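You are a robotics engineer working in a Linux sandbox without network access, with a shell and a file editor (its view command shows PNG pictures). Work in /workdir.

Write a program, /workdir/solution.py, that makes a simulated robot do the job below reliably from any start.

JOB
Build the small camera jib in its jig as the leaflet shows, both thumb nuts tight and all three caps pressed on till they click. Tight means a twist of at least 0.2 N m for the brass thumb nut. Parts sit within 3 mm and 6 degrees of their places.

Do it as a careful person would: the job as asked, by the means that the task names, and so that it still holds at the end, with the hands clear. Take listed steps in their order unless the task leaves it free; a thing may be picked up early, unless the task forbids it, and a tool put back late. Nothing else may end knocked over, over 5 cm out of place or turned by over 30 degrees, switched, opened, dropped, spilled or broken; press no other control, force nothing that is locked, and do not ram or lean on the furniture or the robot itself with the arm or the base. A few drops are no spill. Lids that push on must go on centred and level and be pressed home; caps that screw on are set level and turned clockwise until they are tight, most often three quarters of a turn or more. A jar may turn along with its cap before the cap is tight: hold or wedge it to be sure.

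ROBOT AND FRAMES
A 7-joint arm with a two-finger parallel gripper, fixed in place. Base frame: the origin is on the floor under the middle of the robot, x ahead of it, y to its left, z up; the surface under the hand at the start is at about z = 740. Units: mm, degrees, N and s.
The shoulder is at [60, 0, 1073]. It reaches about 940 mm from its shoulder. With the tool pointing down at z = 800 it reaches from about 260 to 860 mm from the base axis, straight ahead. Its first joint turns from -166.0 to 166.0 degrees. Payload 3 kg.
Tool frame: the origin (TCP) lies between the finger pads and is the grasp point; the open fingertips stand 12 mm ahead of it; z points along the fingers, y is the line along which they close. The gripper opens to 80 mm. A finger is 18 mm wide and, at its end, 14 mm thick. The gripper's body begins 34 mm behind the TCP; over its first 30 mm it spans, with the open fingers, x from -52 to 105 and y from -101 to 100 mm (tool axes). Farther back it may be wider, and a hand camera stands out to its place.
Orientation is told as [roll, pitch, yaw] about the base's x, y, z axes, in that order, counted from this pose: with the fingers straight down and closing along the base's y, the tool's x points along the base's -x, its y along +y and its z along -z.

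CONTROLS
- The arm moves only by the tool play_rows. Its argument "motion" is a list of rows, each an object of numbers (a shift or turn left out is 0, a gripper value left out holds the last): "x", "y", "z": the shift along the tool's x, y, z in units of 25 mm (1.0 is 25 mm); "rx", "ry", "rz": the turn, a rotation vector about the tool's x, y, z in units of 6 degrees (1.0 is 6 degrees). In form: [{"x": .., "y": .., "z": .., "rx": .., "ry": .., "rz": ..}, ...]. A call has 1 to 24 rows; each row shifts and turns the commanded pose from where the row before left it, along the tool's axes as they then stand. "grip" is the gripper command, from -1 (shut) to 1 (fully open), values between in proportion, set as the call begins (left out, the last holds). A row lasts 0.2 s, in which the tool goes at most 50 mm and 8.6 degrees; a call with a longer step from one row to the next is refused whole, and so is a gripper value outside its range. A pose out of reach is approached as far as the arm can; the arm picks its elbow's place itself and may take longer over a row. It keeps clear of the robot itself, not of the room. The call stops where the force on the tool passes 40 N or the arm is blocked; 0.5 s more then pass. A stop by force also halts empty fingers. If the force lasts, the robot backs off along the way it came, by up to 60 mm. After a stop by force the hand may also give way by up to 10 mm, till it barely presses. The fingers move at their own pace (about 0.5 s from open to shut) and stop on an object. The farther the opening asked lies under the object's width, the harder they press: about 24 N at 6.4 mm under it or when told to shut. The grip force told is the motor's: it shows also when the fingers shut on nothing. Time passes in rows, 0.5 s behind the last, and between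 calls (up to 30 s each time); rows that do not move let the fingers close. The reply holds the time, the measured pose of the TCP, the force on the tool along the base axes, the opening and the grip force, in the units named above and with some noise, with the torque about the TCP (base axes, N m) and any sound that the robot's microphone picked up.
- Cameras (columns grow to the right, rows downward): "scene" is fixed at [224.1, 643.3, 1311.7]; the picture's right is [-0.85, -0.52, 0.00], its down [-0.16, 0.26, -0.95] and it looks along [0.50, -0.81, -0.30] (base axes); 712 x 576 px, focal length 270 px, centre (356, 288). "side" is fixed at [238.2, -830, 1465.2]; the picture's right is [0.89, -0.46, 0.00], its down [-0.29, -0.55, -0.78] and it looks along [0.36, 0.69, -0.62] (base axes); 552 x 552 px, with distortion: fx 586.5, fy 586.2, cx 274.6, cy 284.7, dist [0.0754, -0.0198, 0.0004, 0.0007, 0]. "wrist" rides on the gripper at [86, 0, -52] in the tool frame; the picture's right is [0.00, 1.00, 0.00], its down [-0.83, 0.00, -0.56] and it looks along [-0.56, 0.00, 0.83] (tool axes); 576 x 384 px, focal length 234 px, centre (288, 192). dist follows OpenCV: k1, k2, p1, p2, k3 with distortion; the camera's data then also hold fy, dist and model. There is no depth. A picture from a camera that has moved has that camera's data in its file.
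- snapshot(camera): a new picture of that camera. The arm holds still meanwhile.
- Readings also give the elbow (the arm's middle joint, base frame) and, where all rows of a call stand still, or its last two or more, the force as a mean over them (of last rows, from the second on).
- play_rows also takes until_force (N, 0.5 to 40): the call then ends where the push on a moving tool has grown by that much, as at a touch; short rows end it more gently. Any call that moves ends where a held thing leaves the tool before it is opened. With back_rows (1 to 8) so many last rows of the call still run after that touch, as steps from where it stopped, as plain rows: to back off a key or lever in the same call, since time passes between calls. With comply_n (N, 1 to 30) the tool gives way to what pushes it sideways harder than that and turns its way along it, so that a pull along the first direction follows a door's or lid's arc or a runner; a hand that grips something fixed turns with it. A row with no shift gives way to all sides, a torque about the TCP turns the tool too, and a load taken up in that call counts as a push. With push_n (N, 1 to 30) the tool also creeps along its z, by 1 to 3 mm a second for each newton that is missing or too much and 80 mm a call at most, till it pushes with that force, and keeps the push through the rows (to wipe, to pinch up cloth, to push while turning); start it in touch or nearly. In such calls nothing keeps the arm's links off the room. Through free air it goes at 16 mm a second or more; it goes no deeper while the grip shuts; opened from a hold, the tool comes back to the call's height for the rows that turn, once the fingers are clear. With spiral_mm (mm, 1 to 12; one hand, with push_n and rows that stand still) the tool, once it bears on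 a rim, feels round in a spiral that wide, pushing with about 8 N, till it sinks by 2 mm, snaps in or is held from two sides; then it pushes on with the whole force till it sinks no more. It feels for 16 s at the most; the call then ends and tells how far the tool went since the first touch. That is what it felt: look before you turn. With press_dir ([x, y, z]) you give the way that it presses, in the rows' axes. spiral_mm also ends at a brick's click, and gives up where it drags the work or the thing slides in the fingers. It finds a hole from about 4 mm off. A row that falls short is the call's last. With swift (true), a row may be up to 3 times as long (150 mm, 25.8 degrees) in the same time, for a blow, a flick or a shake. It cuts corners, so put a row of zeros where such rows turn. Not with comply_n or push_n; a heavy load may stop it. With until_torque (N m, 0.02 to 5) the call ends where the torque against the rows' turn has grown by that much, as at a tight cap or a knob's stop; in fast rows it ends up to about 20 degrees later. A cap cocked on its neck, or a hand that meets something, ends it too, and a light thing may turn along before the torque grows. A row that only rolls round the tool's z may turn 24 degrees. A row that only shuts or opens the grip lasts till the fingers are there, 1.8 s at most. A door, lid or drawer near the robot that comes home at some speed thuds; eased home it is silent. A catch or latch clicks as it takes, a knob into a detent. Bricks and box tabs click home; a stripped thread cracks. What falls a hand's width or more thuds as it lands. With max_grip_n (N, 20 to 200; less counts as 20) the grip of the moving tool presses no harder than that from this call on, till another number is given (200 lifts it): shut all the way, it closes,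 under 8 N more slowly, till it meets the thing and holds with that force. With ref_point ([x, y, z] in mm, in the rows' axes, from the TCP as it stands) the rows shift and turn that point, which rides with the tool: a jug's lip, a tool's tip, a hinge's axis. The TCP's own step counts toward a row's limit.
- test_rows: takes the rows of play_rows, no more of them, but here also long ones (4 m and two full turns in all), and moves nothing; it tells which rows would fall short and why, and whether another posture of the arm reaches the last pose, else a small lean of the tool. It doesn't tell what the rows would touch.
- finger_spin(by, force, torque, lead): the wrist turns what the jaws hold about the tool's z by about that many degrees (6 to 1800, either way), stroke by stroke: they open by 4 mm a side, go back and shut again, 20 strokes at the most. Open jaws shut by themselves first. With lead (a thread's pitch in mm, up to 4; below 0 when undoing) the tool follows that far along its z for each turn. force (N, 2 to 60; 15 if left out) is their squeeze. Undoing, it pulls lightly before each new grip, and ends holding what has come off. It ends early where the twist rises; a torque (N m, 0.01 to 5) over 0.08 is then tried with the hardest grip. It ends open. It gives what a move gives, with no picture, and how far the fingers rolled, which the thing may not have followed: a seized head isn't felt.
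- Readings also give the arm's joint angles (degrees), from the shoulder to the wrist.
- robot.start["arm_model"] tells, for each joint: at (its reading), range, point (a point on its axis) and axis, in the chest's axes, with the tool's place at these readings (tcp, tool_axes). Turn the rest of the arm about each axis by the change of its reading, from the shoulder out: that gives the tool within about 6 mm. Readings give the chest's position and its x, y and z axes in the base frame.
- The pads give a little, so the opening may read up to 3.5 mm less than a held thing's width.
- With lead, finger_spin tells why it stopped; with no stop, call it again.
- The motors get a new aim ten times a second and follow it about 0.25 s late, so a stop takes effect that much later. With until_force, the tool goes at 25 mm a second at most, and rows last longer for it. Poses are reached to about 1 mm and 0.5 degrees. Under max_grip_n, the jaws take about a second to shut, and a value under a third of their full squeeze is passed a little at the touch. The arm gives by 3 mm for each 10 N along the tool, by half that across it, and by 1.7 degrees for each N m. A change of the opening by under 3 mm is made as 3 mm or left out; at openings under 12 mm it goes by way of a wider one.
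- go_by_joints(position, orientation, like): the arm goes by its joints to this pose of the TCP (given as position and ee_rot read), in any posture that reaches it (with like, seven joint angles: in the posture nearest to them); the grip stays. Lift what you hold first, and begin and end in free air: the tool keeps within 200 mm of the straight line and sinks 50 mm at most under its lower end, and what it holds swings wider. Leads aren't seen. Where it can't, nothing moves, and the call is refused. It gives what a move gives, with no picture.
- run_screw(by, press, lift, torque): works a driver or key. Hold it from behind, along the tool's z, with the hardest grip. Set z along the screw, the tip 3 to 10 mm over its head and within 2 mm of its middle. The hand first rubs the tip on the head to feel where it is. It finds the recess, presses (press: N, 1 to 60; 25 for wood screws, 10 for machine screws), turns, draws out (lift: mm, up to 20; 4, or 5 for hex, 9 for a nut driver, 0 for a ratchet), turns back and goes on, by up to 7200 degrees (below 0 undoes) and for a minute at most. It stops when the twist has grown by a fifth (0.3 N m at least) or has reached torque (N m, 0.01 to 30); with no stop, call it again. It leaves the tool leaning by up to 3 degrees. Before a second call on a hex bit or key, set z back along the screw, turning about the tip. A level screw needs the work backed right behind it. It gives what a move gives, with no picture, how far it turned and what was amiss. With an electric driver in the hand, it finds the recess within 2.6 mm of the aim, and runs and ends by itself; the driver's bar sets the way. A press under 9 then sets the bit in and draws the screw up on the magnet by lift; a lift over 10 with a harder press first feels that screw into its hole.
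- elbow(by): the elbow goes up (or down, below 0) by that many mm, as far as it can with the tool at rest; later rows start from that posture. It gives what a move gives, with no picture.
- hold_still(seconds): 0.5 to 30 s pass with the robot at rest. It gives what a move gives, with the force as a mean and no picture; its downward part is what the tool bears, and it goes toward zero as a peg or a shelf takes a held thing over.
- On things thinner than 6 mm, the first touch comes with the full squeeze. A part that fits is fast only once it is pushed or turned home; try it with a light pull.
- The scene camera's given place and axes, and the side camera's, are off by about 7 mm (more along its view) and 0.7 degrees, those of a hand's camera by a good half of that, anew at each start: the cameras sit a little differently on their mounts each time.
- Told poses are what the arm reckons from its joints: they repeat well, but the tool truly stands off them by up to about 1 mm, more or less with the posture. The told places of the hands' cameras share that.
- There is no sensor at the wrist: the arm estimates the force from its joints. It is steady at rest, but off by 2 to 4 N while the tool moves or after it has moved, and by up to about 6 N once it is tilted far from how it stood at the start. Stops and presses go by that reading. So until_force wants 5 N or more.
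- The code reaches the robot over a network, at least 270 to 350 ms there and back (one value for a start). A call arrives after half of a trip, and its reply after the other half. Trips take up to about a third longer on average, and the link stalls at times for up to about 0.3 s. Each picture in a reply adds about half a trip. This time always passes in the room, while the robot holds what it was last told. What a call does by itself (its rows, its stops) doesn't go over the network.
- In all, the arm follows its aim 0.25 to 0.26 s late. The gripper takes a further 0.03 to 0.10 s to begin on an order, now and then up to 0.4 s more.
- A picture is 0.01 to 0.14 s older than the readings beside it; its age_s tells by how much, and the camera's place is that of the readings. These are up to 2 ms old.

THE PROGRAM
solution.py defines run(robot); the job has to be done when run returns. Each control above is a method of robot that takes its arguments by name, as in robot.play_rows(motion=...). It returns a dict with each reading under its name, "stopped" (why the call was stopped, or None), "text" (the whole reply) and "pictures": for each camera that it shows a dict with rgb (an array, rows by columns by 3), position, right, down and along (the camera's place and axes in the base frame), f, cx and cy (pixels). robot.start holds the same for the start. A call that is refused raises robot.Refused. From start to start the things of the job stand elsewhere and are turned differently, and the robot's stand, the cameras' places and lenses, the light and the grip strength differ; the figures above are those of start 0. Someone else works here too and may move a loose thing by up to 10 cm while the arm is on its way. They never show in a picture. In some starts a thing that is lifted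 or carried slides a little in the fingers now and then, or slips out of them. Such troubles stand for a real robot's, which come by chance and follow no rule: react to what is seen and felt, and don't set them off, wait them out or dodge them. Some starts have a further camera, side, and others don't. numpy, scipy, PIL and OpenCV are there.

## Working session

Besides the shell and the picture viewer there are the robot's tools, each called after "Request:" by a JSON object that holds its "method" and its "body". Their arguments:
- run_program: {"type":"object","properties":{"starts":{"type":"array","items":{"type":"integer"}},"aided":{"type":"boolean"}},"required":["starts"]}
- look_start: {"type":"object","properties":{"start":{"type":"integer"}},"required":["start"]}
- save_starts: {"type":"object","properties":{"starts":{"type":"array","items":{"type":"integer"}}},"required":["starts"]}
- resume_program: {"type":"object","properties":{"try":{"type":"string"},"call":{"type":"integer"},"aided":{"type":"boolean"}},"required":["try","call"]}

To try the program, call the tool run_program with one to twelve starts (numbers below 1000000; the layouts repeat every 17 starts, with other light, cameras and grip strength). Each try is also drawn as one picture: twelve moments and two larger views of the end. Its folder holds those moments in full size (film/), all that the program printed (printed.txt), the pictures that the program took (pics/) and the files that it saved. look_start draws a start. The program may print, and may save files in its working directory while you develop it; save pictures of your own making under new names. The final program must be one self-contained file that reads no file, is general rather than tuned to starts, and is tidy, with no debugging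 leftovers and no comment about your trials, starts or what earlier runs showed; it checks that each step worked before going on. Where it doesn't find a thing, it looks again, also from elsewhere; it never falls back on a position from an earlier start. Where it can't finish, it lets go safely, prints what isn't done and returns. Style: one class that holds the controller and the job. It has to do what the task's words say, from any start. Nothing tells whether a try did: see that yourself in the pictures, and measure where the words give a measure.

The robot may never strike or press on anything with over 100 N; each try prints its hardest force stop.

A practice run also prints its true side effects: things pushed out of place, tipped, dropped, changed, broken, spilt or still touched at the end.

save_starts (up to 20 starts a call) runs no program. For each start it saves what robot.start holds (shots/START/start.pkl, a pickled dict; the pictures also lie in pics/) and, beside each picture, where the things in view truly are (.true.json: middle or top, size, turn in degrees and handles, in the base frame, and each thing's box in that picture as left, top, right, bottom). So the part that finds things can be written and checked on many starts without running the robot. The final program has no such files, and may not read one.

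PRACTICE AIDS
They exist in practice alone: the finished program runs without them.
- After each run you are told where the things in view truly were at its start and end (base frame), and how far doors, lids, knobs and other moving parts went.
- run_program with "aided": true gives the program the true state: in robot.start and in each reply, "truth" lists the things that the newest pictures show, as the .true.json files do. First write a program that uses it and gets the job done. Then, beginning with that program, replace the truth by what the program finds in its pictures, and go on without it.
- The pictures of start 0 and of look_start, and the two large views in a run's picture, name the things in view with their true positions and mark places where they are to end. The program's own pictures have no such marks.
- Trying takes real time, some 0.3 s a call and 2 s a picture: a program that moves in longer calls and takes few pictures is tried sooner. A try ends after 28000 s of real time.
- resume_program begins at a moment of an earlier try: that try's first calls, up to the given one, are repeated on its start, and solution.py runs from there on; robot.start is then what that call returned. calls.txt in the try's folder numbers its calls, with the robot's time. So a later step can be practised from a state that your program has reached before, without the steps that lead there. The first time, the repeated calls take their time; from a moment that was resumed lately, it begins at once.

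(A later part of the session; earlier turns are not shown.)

```bash
cd /workdir; cat src/a_head.py src/b_geo.py src/d_hand.py src/y_dev.py dev/tumble.py
```

```text
"""Builds the small camera jib in its jig, guided by the wrist camera and by touch.

Lengths are mm, angles degrees, forces N. A pose is a 4 x 4 matrix; a part's own
frame stands in the middle of its foot, with x along its length.
"""
import itertools

import cv2
import numpy as np
from scipy.ndimage import gaussian_filter1d
from scipy.spatial import ConvexHull
from scipy.spatial.transform import Rotation

TABLE = 740.0
POCKET = 12.0


class Record:
    """A bundle of named values."""

    def __init__(self, **values):
        vars(self).update(values)


# ---------------------------------------------------------------- the kit
# Solids are ("box", x0, x1, y0, y1, z0, z1), or ("disc" | "pin", x, radius, z0, z1).
# Marks are further edges: ("hole", x, radius, z) or ("rim", x0, x1, y0, y1, z).


def kind(colour, level, solids, marks=(), count=1):
    """level is the height at which the part's colour patch lies around its middle."""
    first = solids[0]
    is_round = first[0] == "disc"
    half = (first[2], first[2]) if is_round else (first[2], first[4])
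    return Record(colour=colour, level=level, solids=solids, marks=marks, count=count,
                  round=is_round, half=half, height=first[-1])


KIT = {
    "jig": kind("wood", 16, [("box", -78.5, 78.5, -220, 220, 0, 18), ("box", -31.5, 8.5, 170, 200, 18, 34)],
                [("rim", -64.8, 61.8, 41.7, 68.3, 17), ("rim", -48.8, 61.8, -198.3, -171.7, 17)]),
    "boom": kind("grey", 10, [("box", -200, 200, -12.5, 12.5, 0, 12), ("pin", -185, 6, 12, 49.5)],
                 [("hole", -55, 4.5, 11.3), ("hole", 185, 4.5, 11.3)]),
    "levelling bar": kind("grey", 12, [("box", -132, 132, -9, 9, 0, 12)],
                          [("hole", -120, 4.5, 11.3), ("hole", 120, 4.5, 11.3)]),
    "mast bracket": kind("blue", 9, [("box", -62, 62, -12.5, 12.5, 0, 14), ("box", -62, -54.5, -12.5, 12.5, 14, 39),
                                     ("pin", -10, 4, 14, 42), ("pin", 45, 4, 14, 42)]),
    "camera bracket": kind("orange", 9, [("box", -54, 54, -12.5, 12.5, 0, 14), ("box", -54, -49, -44.5, 12.5, 8, 43),
                                         ("pin", -18, 4, 14, 45), ("pin", 37, 4, 14, 45)]),
    "large counterweight": kind("grey", 10, [("disc", 0, 28, 0, 14)], [("hole", 0, 6.4, 13.3)]),
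    "small counterweight": kind("grey", 11, [("disc", 0, 22, 0, 12)], [("hole", 0, 6.4, 11.3)]),
    "post cap": kind("yellow", 9, [("disc", 0, 14, 0, 16.8)]),
    "thumb nut": kind("yellow", 9, [("disc", 0, 12.7, 4, 16), ("disc", 0, 9.5, 0, 4)], [("hole", 0, 3.9, 16)], count=2),
    "pin cap": kind("red", 7, [("disc", 0, 10, 0, 14.5)], count=2),
    "spacer": kind("grey", 5, [("disc", 0, 11, 0, 8)], [("hole", 0, 4.3, 7.3)], count=4),
}
LEAFLET = Record(half=(15.0, 212.0), depth=192.0, height=262.0, lean=30.0)


# ---------------------------------------------------------------- geometry

def turn(axis, degrees):
    return Rotation.from_euler(axis, degrees, degrees=True).as_matrix()


def frame(position, rotation=np.eye(3)):
    pose = np.eye(4)
    pose[:3, :3], pose[:3, 3] = rotation, position
    return pose


def flat(x, y, z, yaw=0.0):
    return frame((x, y, z), turn("z", yaw))


def inverse(pose):
    return frame(-pose[:3, :3].T @ pose[:3, 3], pose[:3, :3].T)


def carry(pose, points):
    return np.asarray(points, float) @ pose[:3, :3].T + pose[:3, 3]


def heading(pose):
    return np.degrees(np.arctan2(pose[1, 0], pose[0, 0]))


def slant(pose):
    return np.degrees(np.arccos(np.clip(pose[2, 2], -1, 1)))


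def wrap(degrees):
    return (degrees + 180.0) % 360.0 - 180.0


def apart(a, b):
    """Distance of two poses, seen from above."""
    return np.linalg.norm(a[:2, 3] - b[:2, 3])


def corners(box):
    return np.array(list(itertools.product(box[0:2], box[2:4], box[4:6])), float)


def line(a, b, step):
    a, b = np.array(a, float), np.array(b, float)
    length = np.linalg.norm(b - a)
    count = max(2, int(length / step))
    return a + np.outer((np.arange(count) + 0.5) / count, b - a), np.tile((b - a) / length, (count, 1))


def circle(x, radius, z, step):
    angle = np.linspace(0, 2 * np.pi, max(16, int(2 * np.pi * radius / step)), endpoint=False)
    cos, sin = np.cos(angle), np.sin(angle)
    return np.c_[x + radius * cos, radius * sin, z + 0 * cos], np.c_[-sin, cos, 0 * cos]


def rectangle(x0, x1, y0, y1, z, step):
    ends = [(x0, y0, z), (x1, y0, z), (x1, y1, z), (x0, y1, z)]
    return [line(ends[i - 1], ends[i], step) for i in range(4)]


def edges(name, eye):
    """Points and directions of a part's edges as they show from eye, in its own frame."""
    shape = KIT[name]
    step = 2.0 if shape.round else 5.0 if name == "jig" else 3.0
    found = []
    for form, *size in list(shape.solids) + list(shape.marks):
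        if form == "box":
            found += rectangle(*size[:4], size[5], step)
            if size[4] < shape.height:
                found += rectangle(*size[:4], size[4], step)
            found += [line((x, y, size[4]), (x, y, size[5]), step) for x in size[:2] for y in size[2:4]]
        elif form == "rim":
            found += rectangle(*size, 2.5)
        elif form == "hole":
            found.append(circle(*size, 1.5))
        else:
            x, radius, z0, z1 = size
            if form == "disc":
                found += [circle(x, radius, z0, step), circle(x, radius, z1, step)]
            way = eye[:2] - (x, 0)
            spread = np.arccos(min(1.0, radius / (np.linalg.norm(way) + 1e-9)))
            for angle in np.arctan2(way[1], way[0]) + np.array([-spread, spread]):
                side = (x + radius * np.cos(angle), radius * np.sin(angle))
                found.append(line((*side, z0), (*side, z1 - 2 * (form == "pin")), 2.0))
    return np.vstack([f[0] for f in found]), np.vstack([f[1] for f in found])


def hidden(name, points, eye):
    """Which of the points the part's solids hide from eye, all in its own frame."""
    points = points + (0, 0, 1.0) * ((points[:, 2:] < KIT[name].height) & (points[:, 2:] > KIT[name].height - 1.05))
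    ray = eye - points
    ray[np.abs(ray) < 1e-6] = 1e-6
    blocked = np.zeros(len(points), bool)
    for form, *size in KIT[name].solids:
        if form == "box":
            a, b = (np.add(size[0::2], 0.2) - points) / ray, (np.add(size[1::2], -0.2) - points) / ray
            enter, leave = np.minimum(a, b).max(1), np.maximum(a, b).min(1)
        else:
            x, radius, z0, z1 = size
            off = points[:, :2] - (x, 0)
            square = (ray[:, :2] ** 2).sum(1)
            middle = -(off * ray[:, :2]).sum(1) / square
            chord = np.sqrt(np.maximum(middle ** 2 - ((off ** 2).sum(1) - (radius - 0.2) ** 2) / square, 0))
            a, b = (z0 + 0.2 - points[:, 2]) / ray[:, 2], (z1 - 0.2 - points[:, 2]) / ray[:, 2]
            enter, leave = np.maximum(middle - chord, np.minimum(a, b)), np.minimum(middle + chord, np.maximum(a, b))
        blocked |= (leave > enter) & (leave > 0) & (enter < 1)
    return blocked


def skins(name):
    """For each solid of a thing, points that cover it, in its own frame."""
    if name == "leaflet":
        front, side = -LEAFLET.half[0], LEAFLET.half[1]
        return [np.vstack([edge[0] for z in np.arange(0, LEAFLET.height, 9.0) for edge in rectangle(
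            front + z * np.tan(np.radians(LEAFLET.lean)), front + LEAFLET.depth, -side, side, z, 14.0)])]
    clouds = []
    for form, *size in KIT[name].solids:
        if form == "box":
            step = 8.0 if size[3] - size[2] > 100 else 5.0
            axes = [np.linspace(a, b, int((b - a) / step) + 2) for a, b in zip(size[0::2], size[1::2])]
            grid = np.array(list(itertools.product(*axes)))
            clouds.append(grid[(grid[:, 2] == size[5]) | np.isin(grid[:, 0], size[:2]) | np.isin(grid[:, 1], size[2:4])])
        else:
            x, radius, z0, z1 = size
            rings = [circle(x, radius, z, 4.0)[0] for z in np.linspace(z0, z1, int((z1 - z0) / 8) + 2)]
            clouds.append(np.vstack(rings + [circle(x, radius / 2, z1, 6.0)[0]]))
    return clouds


SKINS = {name: skins(name) for name in [*KIT, "leaflet"]}
HULLS = {name: [cloud[ConvexHull(cloud).vertices] for cloud in clouds] for name, clouds in SKINS.items()}


def finger_boxes(opening):
    """The fingers as boxes (x0, x1, y0, y1, z0, z1) in the tool's frame."""
    h = opening / 2
    steps = [(9, h, h + 14, -9, 12), (9.5, h + 2, h + 19, -17, -9), (10.5, h + 5, h + 27, -34, -17)]
    return [(-x, x, *sorted((side * y0, side * y1)), z0, z1) for x, y0, y1, z0, z1 in steps for side in (1, -1)]


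# ---------------------------------------------------------------- the hand

SHOULDER = np.array([60.0, 0.0, 1073.0])
CAMERA = np.array([86.0, 0.0, -52.0])
SIGHT = np.array([-0.563, 0.0, 0.8265])
HAND_BOXES = [(-20, 20, -102, 102, -64, -34), (-32, 32, -102, 102, -150, -64), (72, 112, -14, 14, -85, -44),
              (-52, -20, -45, 45, -110, -45), (-50, 72, -50, 50, -290, -85)]


def hand(position, yaw, lean=0.0):
    """A tool pose with the fingers down; lean swings their tips away from the camera's side."""
    return frame(position, turn("z", yaw) @ turn("y", -lean) @ np.diag([-1.0, 1.0, -1.0]))


def lifted(pose, by):
    return flat(0, 0, by) @ pose


def bearing(point):
    return np.degrees(np.arctan2(point[1] - SHOULDER[1], point[0] - SHOULDER[0]))


def wrist_yaw(tool):
    """The hand's yaw, counted so that it never passes through the last joint's stop."""
    middle = bearing(tool[:3, 3]) + 45
    return middle + wrap(np.degrees(np.arctan2(-tool[0, 1], tool[1, 1])) - middle)


def in_span(tool, spare=0.0):
    way = SHOULDER - carry(tool, (0, 0, -207))
    along = way @ tool[:3, 2]
    return 240 < np.hypot(along, np.sqrt(way @ way - along ** 2) - 88) < 712 - spare


def in_reach(tool, spare=0.0):
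    return in_span(tool, spare) and -100 < wrist_yaw(tool) - bearing(tool[:3, 3]) < 190


def between(start, goal, step, swing):
    """Poses from start (left out) to goal, at most step and swing apart."""
    yaws = wrist_yaw(start), wrist_yaw(goal)
    first, last = (turn("z", -yaw) @ pose[:3, :3] for yaw, pose in zip(yaws, (start, goal)))
    tilt = Rotation.from_matrix(last @ first.T).as_rotvec()
    angle = np.hypot(yaws[1] - yaws[0], np.degrees(np.linalg.norm(tilt)))
    count = int(np.ceil(max(np.linalg.norm(goal[:3, 3] - start[:3, 3]) / step, angle / swing, 1)))
    return [frame(start[:3, 3] + part * (goal[:3, 3] - start[:3, 3]),
                  turn("z", yaws[0] + part * (yaws[1] - yaws[0])) @ Rotation.from_rotvec(part * tilt).as_matrix() @ first)
            for part in np.arange(1, count + 1) / count]


def row(start, goal):
    step = inverse(start) @ goal
    values = [*step[:3, 3] / 25, *Rotation.from_matrix(step[:3, :3]).as_rotvec(degrees=True) / 6]
    return dict(zip(("x", "y", "z", "rx", "ry", "rz"), map(float, values)))


def cloud(things):
    return np.vstack([carry(thing.pose, skin) for thing in things for skin in SKINS[thing.name]] + [np.zeros((1, 3))])


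def gap(solids, pose, points):
    """The least distance between the points and solids that stand in pose's frame."""
    points = carry(inverse(pose), points[((points[:, :2] - pose[:2, 3]) ** 2).sum(1) < 260 ** 2])
    least = 99.0
    for form, *size in solids if len(points) else ():
        if form == "box":
            out = np.maximum(np.array(size[0::2]) - points, points - size[1::2])
        else:
            out = np.c_[np.hypot(points[:, 0] - size[0], points[:, 1]) - size[1],
                        np.maximum(size[2] - points[:, 2], points[:, 2] - size[3])]
        least = min(least, (np.sqrt((np.maximum(out, 0) ** 2).sum(1)) + np.minimum(out.max(1), 0)).min())
    return least


def room(tool, opening, points):
    """Free space about the hand; the body counts as 1.5 mm larger than it is, and the table is in its way."""
    fingers = [("box", *box) for box in finger_boxes(opening)]
    lowest = min(carry(tool, corners(box))[:, 2].min() for box in HAND_BOXES) - TABLE
    return min(gap(fingers, tool, points), gap([("box", *box) for box in HAND_BOXES], tool, points) - 1.5, lowest - 1.5)


def grip(x, tips, width, cost=0.0, y=0.0, any_yaw=False):
    """Where a part may be held: tips is the fingertips' height over its foot."""
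    return Record(x=x, y=y, tips=tips, width=width, cost=cost, any_yaw=any_yaw)


GRIPS = {name: [grip(0, tips, 2 * KIT[name].half[0], any_yaw=True)] for name, tips in (
    ("spacer", 2.3), ("thumb nut", 5.0), ("pin cap", 3.5), ("post cap", 4.0),
    ("large counterweight", 2.5), ("small counterweight", 2.5))}
GRIPS["boom"] = [grip(-15 + off, 3, 25, abs(off) / 2) for off in (0, -12, 12, -30, 30)]
GRIPS["levelling bar"] = [grip(off, 4.5, 18, abs(off) / 3) for off in (0, -15, 15, -30, 30, -50, 50)]
GRIPS["mast bracket"] = [grip(-8, 8.2, 25), grip(-28, 8.2, 25, 8), grip(-10, 22, 8, 12, any_yaw=True), grip(-58, 22, 25, 25)]
GRIPS["camera bracket"] = [grip(-12, 8.2, 25), grip(-28, 8.2, 25, 8), grip(5, 8.2, 25, 8), grip(-18, 22, 8, 12, any_yaw=True),
                           grip(-51.5, 22, 57, 25, y=-16)]


def holding(pose, hold, yaw, lean):
    """The tool's pose when it has the part in that hold."""
    rise = hold.tips + 12 * np.cos(np.radians(lean)) + 9 * abs(np.sin(np.radians(lean)))
    return hand(carry(pose, (hold.x, hold.y, rise)), yaw, lean)


import pickle
np.set_printoptions(precision=2, suppress=True, linewidth=220)


class Dev:
    calls = 0

    def log(self, *a):
        with open("log.txt", "a") as f:
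            print(f"[{self.calls}]", *[round(float(x), 2) if isinstance(x, (float, np.floating)) else x for x in a], file=f)

    def reply(self, b, options, full=False):
        self.calls += 1
        r = b.reading
        extra = {k: v for k, v in r.items() if k not in ("position", "ee_rot", "ft_force", "torque", "grip_width", "grip_force",
                 "joint angles", "stopped", "text", "time_s", "elbow", "chest position", "chest axes", "pictures", "truth", "mean force")
                 and "joints allow" not in k and "stopped" not in k and "stops so far" not in k}
        self.log("    >", " ".join(f"{k}={v:.2g}" for k, v in options.items() if k != "press_dir"), r["position"], r["ee_rot"], "F", r["ft_force"], "T", r["torque"], "w", r["grip_width"], r["grip_force"],
                 "STOP " + r["stopped"].split("; the commanded")[0].replace("the force on the tool changed by as much as was asked", "force").replace("stopped in ", "") if r["stopped"] else "", ("EXTRA", extra) if extra else "")
        if full:
            self.log("TEXT", repr(r["text"]))

    def snap(self, b, reply):
        self.calls += 1
        picture = dict(reply["pictures"]["wrist"])
        picture["rgb"] = cv2.imencode(".png", np.asarray(picture["rgb"]))[1]
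        self.truth = reply.get("truth")
        self.seen = getattr(self, "seen", []) + [self.calls]
        pickle.dump(dict(picture=picture, tool=b.tool, opening=b.opening, mount=b.mount, table=b.table, truth=self.truth,
                         held=b.held and b.held.name, in_hand=b.in_hand, fixed=[(t.name, t.pose) for t in b.fixed],
                         loose=[(t.name, t.pose) for t in b.loose if t is not b.held]), open(f"view_{self.calls:03d}.pkl", "wb"))

    DROPS = False
    dropped = set()

    def drop(self, b, poses):
        """Rehearses a slip: lets go in the middle of a carry, once a step."""
        if not self.DROPS or not b.held or len(b.fixed) in self.dropped or len(poses) < 6:
            return
        if not self.dropped:
            self.rng = np.random.default_rng(int(1000 * b.jig.pose[0, 3]))
        self.dropped.add(len(b.fixed))
        if self.rng.random() < 0.35:
            return
        n = int(self.rng.integers(3, len(poses) - 1))
        b.follow(poses[:max(1, n - 3)])
        name, b.held = b.held.name, None
        b.follow(poses[max(1, n - 3):n + 1], grip=float(np.clip((b.opening + 6) / 40 - 1, -1, 1)))
        self.log("DROP", name, poses[max(0, n - 3)][:3, 3])
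        raise Trouble(f"dropped {name}")

    def study(self, b, thing, found):
        middle = carry(found.pose, (0, 0, KIT[thing.name].height / 2))
        true = [t for t in self.truth or [] if thing.name.replace("lling", "ling") in t.get("name", "") and "centre" in t]
        true = min(true, key=lambda t: np.linalg.norm(np.array(t["centre"]) - middle), default=None)
        self.log("  study", thing.name, middle, "slant", slant(found.pose), "up", found.pose[:3, 2], "score", found.score,
                 "TRUE", true and (true["centre"], true.get("tilt"), true.get("yaw")))
        pickle.dump(dict(name=thing.name, rough=thing.pose, found=found.pose, score=found.score, true=true,
                         known=[(t.name, t.pose) for t in b.others(thing)], views=self.seen[-4:]), open(f"study_{self.calls:03d}.pkl", "wb"))

    def things(self, things):
        self.log("map", "; ".join(f"{t.name} {t.pose[0, 3]:.0f},{t.pose[1, 3]:.0f},{t.pose[2, 3]:.0f} {heading(t.pose):.0f} s{t.score:.2f}" for t in things))


DEV = Dev()


class Tumbler(JibBuilder):
    """Practice only: drops parts in odd ways and fetches them back."""

    def tumble(self, name, rng):
        thing = self.locate(name)
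        home = thing.pose.copy()
        self.doubtful.discard(name)
        plan = self.take(thing, self.free_spot(thing, heading(home)))
        long = KIT[name].half[0] > 100
        where = rng.choice(["table", "edge", "jig"])
        for _ in range(200):
            x = {"table": rng.uniform(-250, -130), "edge": rng.uniform(-90, -70), "jig": rng.uniform(-50, 20)}[where]
            lean = rng.uniform(-8, 8) if long or "bracket" in name else rng.uniform(-50, 20)
            tool = hand(carry(self.jig.pose, (x, rng.uniform(-150, 150), rng.uniform(75, 100))), rng.uniform(-90, 90), lean)
            if "bracket" in name or long:
                tool = tool @ frame((0, 0, 0), turn("x", rng.choice([-1, 1]) * rng.uniform(25, 45)))
                tool = lifted(tool, 20)
            if in_reach(tool, 10) and self.is_clear(tool, self.obstacles()) and gap(KIT[name].solids, lifted(tool @ self.in_hand, -75), cloud([t for t in self.loose if t is not thing] + self.fixed[1:])) > 25:
                break
        self.travel(tool)
        self.held = None
        self.loose.remove(thing)
        self.doubtful.add(name)
        self.set_jaws(self.opening + 12)
        self.rise(40)
        self.move(hand(self.tool[:3, 3], wrist_yaw(self.tool)))
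        DEV.log("DROP", name, where, tool[:3, 3], lean)
        t0 = self.reading["time_s"]
        for attempt in range(2):
            try:
                self.let_go()
                views = self.survey()
                self.map_parts(views)
                if self.missing(name):
                    self.search_fallen(name, views)
                things = [t for t in self.loose if t.name == name]
                if len(things) < KIT[name].count:
                    raise Trouble("LOST")
                thing = min(things, key=lambda t: apart(t.pose, tool))
                spot = self.free_spot(thing, 90)
                self.take(thing, spot)
                if KIT[name].round or "bracket" in name:
                    points = self.obstacles(but=thing)
                    spots = [flat(x, y, TABLE, 90) for x in range(400, 700, 30) for y in (-480, -440, 230, 270)]
                    spot = max((s for s in spots if in_reach(hand(s[:3, 3], 0), 40)), key=lambda s: gap(KIT[name].solids, s, points))
                self.set_down(spot)
                self.look_at(thing.pose[:3, 3], 170, bearing(thing.pose[:3, 3]))
                true = [t for t in DEV.truth or [] if name.replace("lling", "ling") in t.get("name", "") and "centre" in t]
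                true = min(true, key=lambda t: np.linalg.norm(np.array(t["centre"]) - thing.pose[:3, 3]), default={})
                DEV.log("BACK", name, true.get("centre"), true.get("tilt"), "took", self.reading["time_s"] - t0)
                print("back", name, where, true.get("tilt"))
                return True
            except Trouble as trouble:
                DEV.log("TROUBLE", trouble)
        print("FAILED", name, where)
        DEV.log("FAILED", name)

    def build(self):
        self.map_parts(self.find_jig())
        rng = np.random.default_rng(int(1000 * self.jig.pose[0, 3]))
        fails = 0
        for name in rng.permutation(NAMES):
            try:
                fails += not self.tumble(str(name), rng)
            except Trouble as trouble:
                DEV.log("SETUP TROUBLE", name, trouble)
                fails += 0.5
                try:
                    self.let_go()
                    self.map_parts(self.survey())
                except Trouble as trouble:
                    DEV.log("SETUP TROUBLE", name, trouble)
                    return
            if fails >= 2:
                return


NAMES = ["mast bracket", "pin cap", "thumb nut", "levelling bar", "camera bracket", "post cap", "spacer", "boom", "small counterweight"]


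def run(robot):
    Tumbler(robot).build()
```

```bash
cd /workdir; cat src/c_vis.py
```

```text
# ---------------------------------------------------------------- seeing

def hues(rgb):
    """Two colour measures: tint hardly changes from sun to shade, warmth does."""
    log = np.log(rgb + 8.0)
    red, blue = log[..., 0] - log[..., 1], log[..., 2] - log[..., 1]
    return 0.86 * red + 0.51 * blue, 0.51 * red - 0.86 * blue


def ramp(value, zero, one):
    return np.clip((value - zero) / (one - zero), 0, 1).astype(np.float32)


def table_hue(views):
    """Tint and warmth of the green table top where the sun is on it."""
    tint = np.concatenate([view.tint[::3, ::3].ravel() for view in views])
    warmth = np.concatenate([view.warmth[::3, ::3].ravel() for view in views])
    green = (tint < -0.07) & (tint > -0.3) & (np.abs(warmth) < 0.35)
    return float(np.median(tint[green])), float(np.percentile(warmth[green], 80))


def likeness(view, colour, table):
    """How much each pixel looks like the colour, from 0 to 1."""
    tint, warmth = view.tint - table[0], view.warmth - table[1]
    if colour == "grey":
        return ramp(tint, 0.05, 0.11) * ramp(warmth, 0.14, 0.06) * ramp(warmth, -0.6, -0.45) * ramp(tint, 0.5, 0.4)
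    if colour == "wood":
        return ramp(tint, 0.03, 0.07) * ramp(warmth, -0.04, 0.03) * ramp(warmth, 0.7, 0.55)
    if colour == "orange":
        return ramp(tint, 0.08, 0.14) * ramp(warmth, 0.18, 0.28) * ramp(warmth - tint, -0.1, 0.0)
    if colour == "red":
        return ramp(tint, 0.24, 0.34) * ramp(tint - warmth, 0.0, 0.1) * ramp(warmth, -0.1, 0.0)
    if colour == "yellow":
        red, green, blue = np.moveaxis(cv2.GaussianBlur(view.rgb, (0, 0), 0.9), 2, 0)
        glare = ramp(green, 225, 238) * ramp(red - green, -4, 0) * ramp(green - blue, 20, 36)
        return np.maximum(ramp(warmth, 0.06, 0.15) * ramp(tint - 0.1 * warmth, 0.09, 0.04), glare)
    if colour == "blue":
        return ramp(warmth, -0.33, -0.45)
    return ramp(tint, 0.1, 0.05) * ramp(warmth, 0.12, 0.06) * ramp(warmth, -0.5, -0.4)


def stands_out(view, colour, table):
    """Like likeness, but without the pale orange that the jig's wood can have too."""
    deep = ramp(view.tint + view.warmth - sum(table), 0.46, 0.58) if colour == "orange" else 1
    return likeness(view, colour, table) * deep


def make_view(picture, tool, opening, mount):
    """A wrist picture; mount is how the camera truly sits on its told pose."""
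    axes = np.array([picture["right"], picture["down"], picture["along"]], float).T
    told = frame(picture["position"], Rotation.from_matrix(axes).as_matrix())
    rgb = np.asarray(picture["rgb"], np.float32)
    tint, warmth = hues(cv2.GaussianBlur(rgb, (0, 0), 0.9))
    view = Record(told=told, pose=told @ mount, f=picture["f"], rgb=rgb, tint=tint, warmth=warmth, tool=tool,
                  centre=np.array([picture["cx"], picture["cy"]]) - 0.5)
    fingers = covered(view, [carry(tool, corners(box)) for box in finger_boxes(opening)])
    spare = 25 if np.allclose(mount, np.eye(4)) else 7
    view.clear = 1 - cv2.dilate(fingers, np.ones((spare, spare), np.uint8))
    return view


def project(view, points):
    """Pixels of the points, and the points in the camera's frame."""
    local = carry(inverse(view.pose), points)
    return view.centre + view.f * local[..., :2] / np.maximum(local[..., 2:], 1.0), local


def covered(view, clouds):
    """Mask of the pixels that the hulls of the point clouds cover."""
    mask = np.zeros(view.rgb.shape[:2], np.uint8)
    for cloud in clouds:
        pixels, local = project(view, cloud)
        pixels = pixels[local[:, 2] > 20]
        if len(pixels) > 2:
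            cv2.fillConvexPoly(mask, cv2.convexHull(pixels.round().astype(np.int32)), 1)
    return mask


def sample(image, pixels):
    return cv2.remap(image, pixels.astype(np.float32), None, cv2.INTER_LINEAR)


def in_the_way(known, colour, height):
    """Hulls of the known things that have the colour or reach above the height."""
    hulls = [(thing.name, carry(thing.pose, hull)) for thing in known for hull in HULLS[thing.name]]
    return [hull for name, hull in hulls if name == "leaflet" or KIT[name].colour == colour or hull[:, 2].max() > height]


def plan_view(views, colour, table, grid, known, judge):
    """Evidence on a level grid: for the colour, for bare table, and for the place being seen."""
    total = np.zeros(grid.shape[:2] + (3,), np.float32)
    seen = np.zeros(grid.shape[:2], np.float32)
    hulls = in_the_way(known, colour, grid[0, 0, 2] - 4)
    for view in views:
        free = view.clear * (1 - covered(view, hulls))
        layers = np.dstack([judge(view, colour, table), likeness(view, "table", table), np.ones_like(view.tint)])
        pixels, local = project(view, grid)
        found = sample(layers * free[..., None], pixels) * (local[..., 2:] > 30)
        total += found * (250 / np.linalg.norm(local, axis=2, keepdims=True)) ** 6
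        seen = np.maximum(seen, found[..., 2])
    total /= total[..., 2:] + 1e-9
    return total[..., 0], total[..., 1], seen.astype(np.float32)


def stencils(name, rotation, cell, eye):
    """Masks of a thing's outline as eye casts it on the grid, of the band about it and of its surroundings."""
    if name == "leaflet":
        solids = [corners((-LEAFLET.half[0], LEAFLET.half[0], -LEAFLET.half[1], LEAFLET.half[1], 0, 0))]
    else:
        solids = [hull - (0, 0, KIT[name].level) for hull, solid in zip(HULLS[name], KIT[name].solids) if solid[0] != "pin"]
    solids = [hull @ rotation.T for hull in solids]
    shadows = [eye[:2] + (hull[:, :2] - eye[:2]) * eye[2] / (eye[2] - hull[:, 2:]) for hull in solids]
    reach, fine = int((np.abs(np.vstack(shadows)).max() + 22) / cell), 3
    mask = np.zeros((fine * (2 * reach + 1),) * 2, np.uint8)
    for shadow in shadows:
        cv2.fillConvexPoly(mask, cv2.convexHull((((shadow / cell + reach) * fine + 1) * 16).astype(np.int32)), 1, shift=4)
    outside = cv2.distanceTransform(1 - mask, cv2.DIST_L2, 3) * cell / fine
    width = 16 if name in ("jig", "leaflet") else 7
    masks = [mask, (outside > 0) & (outside < width), (outside > 3) & (outside < 20)]
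    if name == "leaflet":
        x, y = np.mgrid[:len(mask), :len(mask)][::-1] - len(mask) / 2
        masks[1:] = [one & (x * rotation[0, 0] + y * rotation[1, 0] < 0) for one in masks[1:]]
    masks = [cv2.resize(one.astype(np.float32), (2 * reach + 1,) * 2, interpolation=cv2.INTER_AREA) for one in masks]
    return [one / one.sum() for one in masks]


def search(name, views, table, middle, radius, known, yaws=None, most=1):
    """Places within radius of middle (and at its height) where the thing's colour and outline show, best first."""
    shape = Record(colour="grey", level=4, round=False, half=LEAFLET.half) if name == "leaflet" else KIT[name]
    cell = 4.0 if name in ("leaflet", "jig") else 1.5 if shape.round else 2.5
    span = int((radius + max(shape.half) + 45) / cell)
    y, x = np.mgrid[-span:span + 1, -span:span + 1] * cell
    centre = np.add(middle, (0, 0, shape.level))
    grid = centre + np.dstack([x, y, 0 * x])
    eye = views[0].pose[:3, 3] - centre if len(views) == 1 else np.array([0, 0, 1e6])
    on_table = middle[2] < TABLE + 5
    colour, bare, seen = plan_view(views, shape.colour, table, grid, known, likeness if on_table else stands_out)

    def mean(layer, stencil):
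        return cv2.filter2D(layer, -1, stencil, borderType=cv2.BORDER_CONSTANT)

    def rate(yaw):
        inside, band, wide = stencils(name, turn("z", yaw), cell, eye)
        fill = mean(colour * seen + 0.3 * (1 - seen), inside)
        spill = mean(colour * seen + 0.1 * (1 - seen), band)
        setting = ramp(mean(bare * seen + 0.3 * (1 - seen), wide), 0.1, 0.3) if on_table else 1
        return (fill - spill) * setting * (np.hypot(x, y) < radius)

    step = min(6.0, np.degrees(1.1 * min(shape.half) / max(shape.half)))
    yaws = [0.0] if shape.round else np.arange(*(yaws or (-90, 90)), step)
    rates = np.array([rate(yaw) for yaw in yaws])
    best, found = rates.max(0), []
    while len(found) < most and best.max() > 0.3:
        at = np.unravel_index(best.argmax(), best.shape)
        yaw, score = yaws[rates[:, at[0], at[1]].argmax()], best[at]
        best = best * (np.hypot(x - x[at], y - y[at]) > 1.5 * max(shape.half))
        if not shape.round and len(found) == 0:
            fine = yaw + np.linspace(-0.6, 0.6, 7) * step
            finer = np.array([rate(one) for one in fine])
            index, *at = np.unravel_index(finer.argmax(), finer.shape)
            yaw, at, score = fine[index], tuple(at), finer.max()
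        found.append(Record(name=name, pose=flat(*grid[at][:2], middle[2], yaw), score=float(score)))
    return found


def edge_points(view, things, others=()):
    """The things' edges that the view can show: points, pixels, normals in the picture."""
    eye = view.pose[:3, 3]
    points, ways = [], []
    for thing in things:
        own, way = edges(thing.name, carry(inverse(thing.pose), eye))
        points.append(carry(thing.pose, own))
        ways.append(way @ thing.pose[:3, :3].T)
    points, ways = np.vstack(points), np.vstack(ways)
    pixels, local = project(view, points)
    run = project(view, points + ways)[0] - pixels
    keep = (local[:, 2] > 25) & (pixels > 4).all(1) & (pixels < np.array(view.rgb.shape[1::-1]) - 5).all(1)
    keep &= np.linalg.norm(run, axis=1) > 0.12
    keep[keep] = view.clear[pixels[keep, 1].astype(int), pixels[keep, 0].astype(int)] > 0
    for thing in [*things, *others]:
        if thing.name in KIT and keep.any():
            back = inverse(thing.pose)
            keep[keep] = ~hidden(thing.name, carry(back, points[keep]), carry(back, eye))
    run = run[keep] / np.linalg.norm(run[keep], axis=1, keepdims=True)
    return points[keep], pixels[keep], np.c_[run[:, 1], -run[:, 0]]


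def edge_profiles(view, pixels, normals, reach):
    """Across each edge point, in quarter pixels: offsets, the colour's slope, and how like an edge that is."""
    offsets = np.arange(-reach - 3, reach + 3.01, 0.25)
    across = pixels[:, None] + offsets[:, None] * normals[:, None]
    along = np.c_[-normals[:, 1], normals[:, 0]][:, None]
    colour = sum(sample(view.rgb, across + k * along) for k in (-1.2, 0, 1.2)) / 3
    slope = 4 * np.linalg.norm(gaussian_filter1d(colour, 2.8, axis=1, order=1), axis=2)
    tint, warmth = (4 * np.abs(gaussian_filter1d(hue, 4.0, axis=1, order=1)) for hue in hues(colour))
    contrast = np.maximum(slope - 1.0, 0) / (0.06 * colour.mean(2) + 2.0)
    strength = contrast / (1 + contrast) * (0.55 + 0.45 * ramp(tint / 0.035 + warmth / 0.15, 0.3, 1))
    return offsets, slope, strength


def nearest_edges(view, pixels, normals, reach):
    """Offsets to the best edge within reach of each point, and its strength (0 for none)."""
    offsets, slope, strength = edge_profiles(view, pixels, normals, reach)
    peak = (slope >= np.roll(slope, 1, 1)) & (slope > np.roll(slope, -1, 1)) & (np.abs(offsets) <= reach)
    rows, at = np.arange(len(pixels)), (peak * strength * np.exp(-(offsets / reach) ** 2)).argmax(1)
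    left, top, right = slope[rows, at - 1], slope[rows, at], slope[rows, (at + 1) % len(offsets)]
    shift = np.clip(0.125 * (left - right) / np.minimum(left - 2 * top + right, -1e-6), -0.25, 0.25)
    return offsets[at] + shift, (peak * strength)[rows, at]


def slopes(view, points, normals, pivot):
    """Pixels across the edges per mm and degree that the points move in pivot's frame."""
    local = project(view, points)[1]
    pull = np.c_[normals, -(normals * local[:, :2]).sum(1) / local[:, 2]] * (view.f / local[:, 2:])
    pull = pull @ view.pose[:3, :3].T @ pivot[:3, :3]
    return np.c_[pull, np.radians(np.cross(carry(inverse(pivot), points), pull))]


def nudge(change):
    return frame(change[:3], Rotation.from_rotvec(change[3:], degrees=True).as_matrix())


def moved(things, motion):
    return [Record(name=thing.name, pose=motion @ thing.pose) for thing in things]


def fit(view, things, pivot, spread, hunt=(0,) * 6, others=(), focus=np.inf):
    """Moves the things as one until their edges lie on the picture's.

    spread is how far they may be off along and about pivot's axes, hunt how far to try
    them out first; edges farther than focus from the pivot count less. Gives the motion
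    (base frame), its six values, and the share of the edges that was found.
    """
    change = np.zeros(6)
    points, pixels, normals = edge_points(view, things, others)
    if len(points) < 12:
        return Record(motion=np.eye(4), change=change, share=0.0)
    if any(hunt):
        rate = slopes(view, points, normals, pivot)
        speed = np.sqrt((rate ** 2).mean(0))
        axes = [np.linspace(-far, far, 2 * min(7, int(np.ceil(far * speed[i] / 0.9))) + 1) for i, far in enumerate(hunt)]
        tries = np.array(list(itertools.product(*axes)))
        some = slice(None, None, 1 + len(points) // 300)
        shifts = rate[some] @ tries.T
        offsets, _, strength = edge_profiles(view, pixels[some], normals[some], int(min(40, np.abs(shifts).max())))
        index = np.clip(((shifts - offsets[0]) * 4).round().astype(int), 0, len(offsets) - 1)
        doubt = 0.01 * ((tries / np.maximum(hunt, 1e-9)) ** 2).sum(1)
        change = tries[(np.take_along_axis(strength, index, 1).mean(0) - doubt).argmax()]
    for reach in (3.0, 2.0, 1.5, 1.5):
        motion = pivot @ nudge(change) @ inverse(pivot)
        points, pixels, normals = edge_points(view, moved(things, motion), others)
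        if len(points) < 12:
            return Record(motion=np.eye(4), change=change, share=0.0)
        miss, strength = nearest_edges(view, pixels, normals, reach)
        rate = slopes(view, points, normals, frame(carry(motion, pivot[:3, 3]), pivot[:3, :3]))
        near = 1 / (1 + (np.linalg.norm(points - pivot[:3, 3], axis=1) / focus) ** 2)
        prior, step = np.diag(1 / np.maximum(spread, 1e-3) ** 2), np.zeros(6)
        for _ in range(4):
            weight = 2 * near * strength / (1 + ((miss - rate @ step) / (0.3 * reach)) ** 2)
            step = np.linalg.solve(rate.T * weight @ rate + prior, rate.T * weight @ miss - prior @ change)
        change = change + step
    good = (strength > 0.15) & (np.abs(miss - rate @ step) < 0.9)
    return Record(motion=pivot @ nudge(change) @ inverse(pivot), change=change, share=float(near @ good / near.sum()))


def calibrate(views, jig):
    """The camera's true seat on the hand and the jig's pose, from views of the jig from several sides."""
    own, pose, size = np.zeros(6), jig.pose, 12 + 3 * len(views)
    spread = np.r_[3, 3, 5, 0.5, 0.5, 0.5, 50, 50, 0.3, 0.05, 0.05, 10, [0.25] * (size - 12)]
    for far in (12, 6, 3, 1.5, 0):
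        matrix, vector, used = np.diag(spread ** -2.0), np.zeros(size), 0
        vector[:6] = -own
        vector[8:11] = TABLE - pose[2, 3], -np.degrees(pose[2, 1]), np.degrees(pose[2, 0])
        vector /= spread ** 2
        for i, view in enumerate(views):
            view.pose = view.told @ nudge(own)
            jig = Record(name="jig", pose=pose)
            alone = fit(view, [jig], pose, (8, 8, 8, 1, 1, 2), (far, far, 0.75 * far, 0, 0, far / 8))
            if alone.share < 0.5:
                continue
            points, pixels, normals = edge_points(view, moved([jig], alone.motion))
            miss, strength = nearest_edges(view, pixels, normals, 1.5)
            weight = 0.5 * strength / (1 + (miss / 0.5) ** 2)
            points = carry(inverse(alone.motion), points)
            miss = miss + ((pixels - project(view, points)[0]) * normals).sum(1)
            rate = np.zeros((len(points), size))
            rate[:, :6] = -slopes(view, points, normals, view.pose)
            rate[:, 6:12] = slopes(view, points, normals, pose)
            rate[:, 12 + 3 * i:15 + 3 * i] = rate[:, 6:9]
            matrix += rate.T * weight @ rate
            vector += rate.T * weight @ miss
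            used += 1
        step = np.linalg.solve(matrix, vector)
        own, pose = own + step[:6], pose @ nudge(step[6:12])
    return Record(mount=nudge(own), pose=flat(*pose[:2, 3], TABLE, heading(pose)), used=used)


def in_sight(view, thing):
    """The share of the thing that lies in the picture and clear of the fingers."""
    pixels, local = project(view, carry(thing.pose, np.vstack(SKINS[thing.name])))
    return float((sample(view.clear.astype(np.float32), pixels[None])[0] * (local[:, 2] > 30)).mean())


def hole_contrast(view, thing, x=0.0):
    """How far the colours on the thing's top at x are from all those on a ring about that place."""
    shape = KIT[thing.name]
    size = shape.marks[0][2] if shape.marks else 4.0
    inner, outer, ring = (
        np.log(8 + sample(view.rgb, project(view, carry(thing.pose, circle(x, radius, shape.height, 0.5)[0]))[0][None])[0])
        for radius in (0.38 * size, 0.82 * size, size + 3.4))
    return float(np.percentile(np.abs(np.vstack([inner, outer])[:, None] - ring).mean(2).min(1), 90))


def confirm(rough, views, table, known, radius):
    """Matches a rough find in the view that shows it best; its score then also tells how well the edges fit."""
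    name, shape, place = rough.name, KIT[rough.name], rough.pose[:3, 3]
    view = max(views, key=lambda one: in_sight(one, rough) ** 6 / np.linalg.norm(one.pose[:3, 3] - place) ** 2
               * (one.pose[2, 3] - place[2]) ** 0.5)
    yaws = (-180, 180) if "bracket" in name else (heading(rough.pose) - 7, heading(rough.pose) + 7)
    found = search(name, [view], table, place, radius, known, yaws)
    if not found:
        return Record(name=name, pose=rough.pose, score=0.0)
    thing = found[0]
    if name == "boom":
        ends = [Record(name=name, pose=thing.pose @ flat(0, 0, 0, yaw)) for yaw in (0, 180)]
        thing.pose = max(ends, key=lambda end: max(
            hole_contrast(view, end, shape.marks[0][1] + off) for off in range(-6, 7))).pose
    slack = (3, 3, 0, 0, 0, 0) if shape.round else (6, 3, 0, 0, 0, 150 / shape.half[0])
    edge = fit(view, [thing], thing.pose, (4, 4, 0, 0, 0, 0 if shape.round else 3), slack, known)
    thing.pose = edge.motion @ thing.pose
    thing.score *= edge.share
    if shape.round and (hole_contrast(view, thing) > 0.13) != bool(shape.marks):
        thing.score *= 0.55
    return thing


def find(name, views, table, middle, radius, known, count=1):
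    """Up to count sure finds of a part, best first."""
    spare = 3 if KIT[name].round else 0
    found = [confirm(rough, views, table, known, 60 if "bracket" in name else 20)
             for rough in search(name, views, table, middle, radius, known, most=2 * count - 1 + spare)]
    kept = []
    for thing in sorted(found, key=lambda one: -one.score):
        if thing.score > 0.3 and all(apart(thing.pose, other.pose) > 15 for other in kept):
            kept.append(thing)
    return kept[:count]


def colour_share(view, thing, table):
    """How much of what the thing's body covers in the picture has its colour."""
    body = covered(view, [carry(thing.pose, HULLS[thing.name][0])]) * view.clear
    return float((stands_out(view, KIT[thing.name].colour, table) * body).sum() / (body.sum() + 1))


def rolled(name, roll):
    """A part's pose, rolled over about its length, in a frame at its middle."""
    return frame((0, 0, 0), turn("x", roll)) @ flat(0, 0, -KIT[name].height / 2)


def resting(rough):
    """The ways in which a part may lie on the table or the jig where it was glimpsed: its middle's frame and its roll."""
    name, shape = rough.name, KIT[rough.name]
    x, y = carry(rough.pose, (0, 0, shape.height / 2))[:2]
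    two_faced = shape.colour == "grey" and name != "boom"
    for roll in (0, 90) if two_faced else (0, 90, 180 if shape.round else -90):
        depth = -carry(rolled(name, roll), np.vstack(HULLS[name]))[:, 2].min()
        yaws = range(0, 180 if two_faced else 360, 180 if not shape.round else 60 if roll == 90 else 360)
        for yaw, level in itertools.product(yaws, (0, KIT["jig"].height)):
            yield Record(place=flat(x, y, TABLE + level + depth, heading(rough.pose) + yaw), roll=roll)


def sunk(clouds, jig):
    """How deep each cloud of points lies in the table or in the jig, below its pockets."""
    over_jig = (np.abs(carry(inverse(jig.pose), clouds)[..., :2]) < np.subtract(KIT["jig"].half, 4)).all(-1)
    return np.maximum(TABLE + POCKET * over_jig - clouds[..., 2], 0).max(-1)


def match_colour(name, guess, freedom, views, layers, jig):
    """Moves the guess, in the ways that freedom allows, until the part lies within its colour in all views."""
    shape, place, chance = KIT[name], guess.place, np.random.default_rng(0)
    points = np.vstack([skin for skin, solid in zip(SKINS[name], shape.solids) if solid[0] != "pin" or shape.colour == "grey"])
    points = carry(rolled(name, guess.roll), points[::1 + len(points) // 200])
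    lever = np.array([max(shape.half[1], 15), shape.half[0], shape.half[0]])
    for size, blurred in layers:
        tries = chance.normal(size=(25, 6)) * freedom * np.r_[size, size, size, np.degrees(np.minimum(size / lever, 0.25))]
        tries = np.vstack([tries, -tries])
        turns = Rotation.from_rotvec(tries[:, 3:], degrees=True).as_matrix()
        clouds = carry(place, points @ turns.transpose(0, 2, 1) + tries[:, None, :3])
        rates = np.mean([sample(layer, project(view, clouds)[0]).mean(1) for view, layer in zip(views, blurred)], 0)
        rates -= 0.04 * sunk(clouds, jig)
        place = place @ nudge(tries[rates.argsort()[-7:]].mean(0))
    return Record(place=place, roll=guess.roll, score=max(rates.max(), 0))


def match_edges(name, guess, freedom, views, known):
    """Refines the guess by the part's edges. Gives the part, with a score for how well it fits."""
    shape, place = KIT[name], guess.place
    spread = np.multiply(freedom, (1.5, 1.5, 1.5, 4, 70 / shape.half[0], 70 / shape.half[0]))
    for view in 2 * views:
        thing = Record(name=name, pose=place @ rolled(name, guess.roll))
        place = fit(view, [thing], place, spread, others=known).motion @ place
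    thing = Record(name=name, pose=place @ rolled(name, guess.roll))
    thing.score = guess.score ** 0.3 * np.mean([fit(view, [thing], place, (0.4, 0.4, 0.4, 0, 0, 0), others=known).share
                                                for view in views])
    for roll in (0, 180) if "cap" in name else ():
        face = Record(name=name, pose=place @ rolled(name, guess.roll + roll))
        eyes = [carry(inverse(face.pose), view.pose[:3, 3]) for view in views]
        holes = [hole_contrast(view, face) for view, eye in zip(views, eyes) if eye[2] > 0.45 * np.linalg.norm(eye)]
        if holes and (np.median(holes) > 0.13) != bool(roll):
            thing.score *= 0.6
    return thing


def find_fallen(rough, views, table, jig, known):
    """A part that may lie anyhow, from views of it from several sides. Leaning must fit clearly better than lying level."""
    name, shape = rough.name, KIT[rough.name]
    hulls = in_the_way(known, shape.colour, np.inf)
    evidence = [(2 * stands_out(view, shape.colour, table) - 1) * view.clear * (1 - covered(view, hulls)) for view in views]
    layers = [(size, [cv2.GaussianBlur(one, (0, 0), 0.4 + 0.8 * size) for one in evidence]) for size in np.geomspace(9, 0.25, 24)]
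    level, leaning = (1, 1, 0, 0, 0, 1), (1, 1, 1, shape.half[0] < 100, 1, 1)
    found = []
    for freedom, trust in ((level, 1.0), (leaning, 0.87)):
        for guess in resting(rough):
            thing = match_edges(name, match_colour(name, guess, freedom, views, layers, jig), freedom, views, known)
            thing.score *= trust * ramp(sunk(carry(thing.pose, np.vstack(SKINS[name])), jig), 6, 1.5)
            found.append(thing)
    found.sort(key=lambda thing: -thing.score)  #dev
    found[0].rivals = found[1:]  #dev
    return max(found, key=lambda thing: thing.score)
```

```bash
cd /workdir; grep -v "  > " runs/025_start4/log.txt | awk -F'[][]' '$2>=139 && $2<=235' | cut -c1-330; echo; grep -v "  > " runs/025_start4/log.txt | awk -F'[][]' '$2>=408 && $2<=440' | cut -c1-330; echo; grep -v "  > " runs/025_start3/log.txt | awk -F'[][]' '$2>=94 && $2<=120' | cut -c1-330; cat dev/views.py; ls runs/025_start4 | head -80 | tr '\n' ' '
```

```text
[139] DROP boom edge [666.29 -80.45 850.26] -5.91
[154] map levelling bar 601,-64,740 87 s0.50; mast bracket 768,140,740 -26 s0.66; camera bracket 400,-480,740 90 s0.61; large counterweight 587,145,740 0 s0.71; small counterweight 507,105,740 0 s0.62; post cap 661,223,740 -0 s0.74; thumb nut 793,248,740 0 s0.65; thumb nut 737,269,740 0 s0.62; pin cap 690,-394,740 0 s0.78; pin c
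[160] map boom 620,-60,746 86 s0.57; boom 245,-418,746 -90 s0.45; boom 250,-428,760 -90 s0.47; boom 1082,-432,760 -90 s0.40; boom 260,-425,786 -90 s0.50; boom 1020,-365,786 -90 s0.34
[169]   study boom [623.14 -58.33 752.5 ] slant 90.0 up [-1.    0.07  0.  ] score 0.69 TRUE ([605.0, -57.0, 752.0], 90, 86.0)
[179]   study boom [623.43 -58.54 752.5 ] slant 90.0 up [-1.    0.07  0.  ] score 0.68 TRUE ([605.0, -57.0, 752.0], 90, 86.0)
[179]   drag boom [ 1.   -0.07 -0.  ] -5.93 True
[196]   study boom [630.03 -58.35 746.  ] slant 0.0 up [-0. -0.  1.] score 0.79 TRUE ([631.0, -58.0, 765.0], 0, 86.0)
[199]   seen boom [629.69 -58.48 740.  ] 85.72 0.56 was [630.03 -58.35 740.  ]
[199]   drag boom [0.26 0.97 0.  ] -5.66 False
[214]   study boom [639.73 -30.63 746.  ] slant 0.0 up [-0.  0.  1.] score 0.71 TRUE ([640.0, -31.0, 765.0], 0, 86.0)
[217]   seen boom [639.5  -30.99 740.  ] 85.87 0.39 was [639.73 -30.63 740.  ]
[217]   drag boom [0. 1. 0.] -2.86 False
[232]   study boom [641.66  -3.28 746.  ] slant 0.0 up [-0.  0.  1.] score 0.73 TRUE ([642.0, -3.0, 765.0], 0, 86.0)

[410] TROUBLE the boom cannot be gripped
[410] FAILED boom
[413]   seen post cap [661.39 223.63 740.  ] -0.0 0.73 was [661.03 223.54 740.  ]
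[413]   pick post cap 0 4.0 lean 0 yaw 15.0 open 44 early 0 left None cost 3.11
[417]   still [-0.02  0.03 -0.    0.   -0.    0.  ] 0.77
[420] SETUP TROUBLE post cap the post cap slipped out of the fingers
[435] map boom 637,-35,740 86 s0.57; levelling bar 601,-64,740 87 s0.58; mast bracket 768,140,740 -26 s0.61; camera bracket 400,-480,740 90 s0.61; large counterweight 587,145,740 0 s0.78; small counterweight 507,106,740 0 s0.64; post cap 508,-37,740 -0 s0.69; thumb nut 737,269,740 -0 s0.67; thumb nut 793,248,740 0 s0.63; pin cap
[438]   seen thumb nut [737.63 268.91 740.  ] -0.0 0.73 was [737.41 268.55 740.  ]
[438]   pick thumb nut 0 5.0 lean 0 yaw 15.0 open 41.4 early 0 left None cost 3.21

[94] BACK levelling bar [602.0, -91.0, 746.0] 0 took 127.2
[101] SETUP TROUBLE post cap the post cap is not where it was
[116] map boom 537,-102,740 -90 s0.76; levelling bar 603,-93,740 -90 s0.76; mast bracket 834,156,740 -32 s0.75; camera bracket 752,-435,740 2 s0.66; large counterweight 474,17,740 0 s0.71; small counterweight 688,125,740 -0 s0.66; post cap 539,166,740 0 s0.38; thumb nut 825,242,740 -0 s0.74; thumb nut 633,123,740 -0 s0.73; pin c
[119]   seen mast bracket [833.34 156.23 740.  ] -32.33 0.78 was [834.08 155.72 740.  ]
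[119]   pick mast bracket -8 8.2 lean 0 yaw -32.33 open 41 early 0 left None cost 5.75
import sys,glob,time,pickle; sys.path[:0]=['/workdir/dev','/workdir']
from solution import *
def loadview(f):
    d=pickle.load(open(f,'rb')); p=dict(d['picture']); p['rgb']=cv2.imdecode(p['rgb'],1)
    v=make_view(p,d['tool'],d['opening'],d['mount'])
    r=Record(**d); r.view=v
    r.fixed=[Record(name=n,pose=p) for n,p in d['fixed']]; r.loose=[Record(name=n,pose=p) for n,p in d['loose']]
    return r
def draw(view,things=(),others=(),S=2,crop=None,text=''):
    a=cv2.resize((255*(view.rgb/255.)**.7).astype('u1'),None,fx=S,fy=S,interpolation=cv2.INTER_CUBIC)[:,:,::-1].copy()
    if things:
        for p in edge_points(view,things,others)[1]: cv2.circle(a,tuple(np.round((p+.5)*S-.5).astype(int)),1 if S>=2 else 0,(255,0,255),-1)
    a=a[::-1,::-1]
    if crop: a=a[int(crop[1]*S):int(crop[3]*S),int(crop[0]*S):int(crop[2]*S)]
    a=a.copy(); cv2.putText(a,text,(3,14),0,0.5,(0,0,255),1)
    return a
def sheet(ims,cols,out='/tmp/m1.png'):
    h=max(a.shape[0] for a in ims); w=max(a.shape[1] for a in ims)
    ims=[cv2.copyMakeBorder(a,0,h-a.shape[0],0,w-a.shape[1],0) for a in ims]
    while len(ims)%cols: ims.append(ims[0]*0)
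    cv2.imwrite(out,np.vstack([np.hstack(ims[i:i+cols]) for i in range(0,len(ims),cols)]))
calls.txt film film.png log.txt pics printed.txt solution.py study_077.pkl study_110.pkl study_169.pkl study_179.pkl study_196.pkl study_214.pkl study_232.pkl study_254.pkl study_273.pkl study_307.pkl study_326.pkl study_344.pkl study_362.pkl study_381.pkl study_400.pkl study_478.pkl study_488.pkl study_502.pkl study_532.pkl study_542.pkl study_565.pkl study_587.pkl study_652.pkl study_669.pkl study_729.pkl study_739.pkl study_792.pkl study_847.pkl study_866.pkl study_920.pkl view_003.pkl view_005.pkl view_007.pkl view_009.pkl view_011.pkl view_013.pkl view_015.pkl view_017.pkl view_019.pkl view_021.pkl view_023.pkl view_026.pkl view_031.pkl view_041.pkl view_046.pkl view_058.pkl view_060.pkl view_062.pkl view_064.pkl view_066.pkl view_068.pkl view_071.pkl view_073.pkl view_075.pkl view_077.pkl view_080.pkl view_083.pkl view_091.pkl view_093.pkl view_095.pkl view_097.pkl view_099.pkl view_101.pkl view_104.pkl view_106.pkl view_108.pkl view_110.pkl view_113.pkl view_116.pkl view_125.pkl view_128.pkl view_131.pkl view_144.pkl 
```

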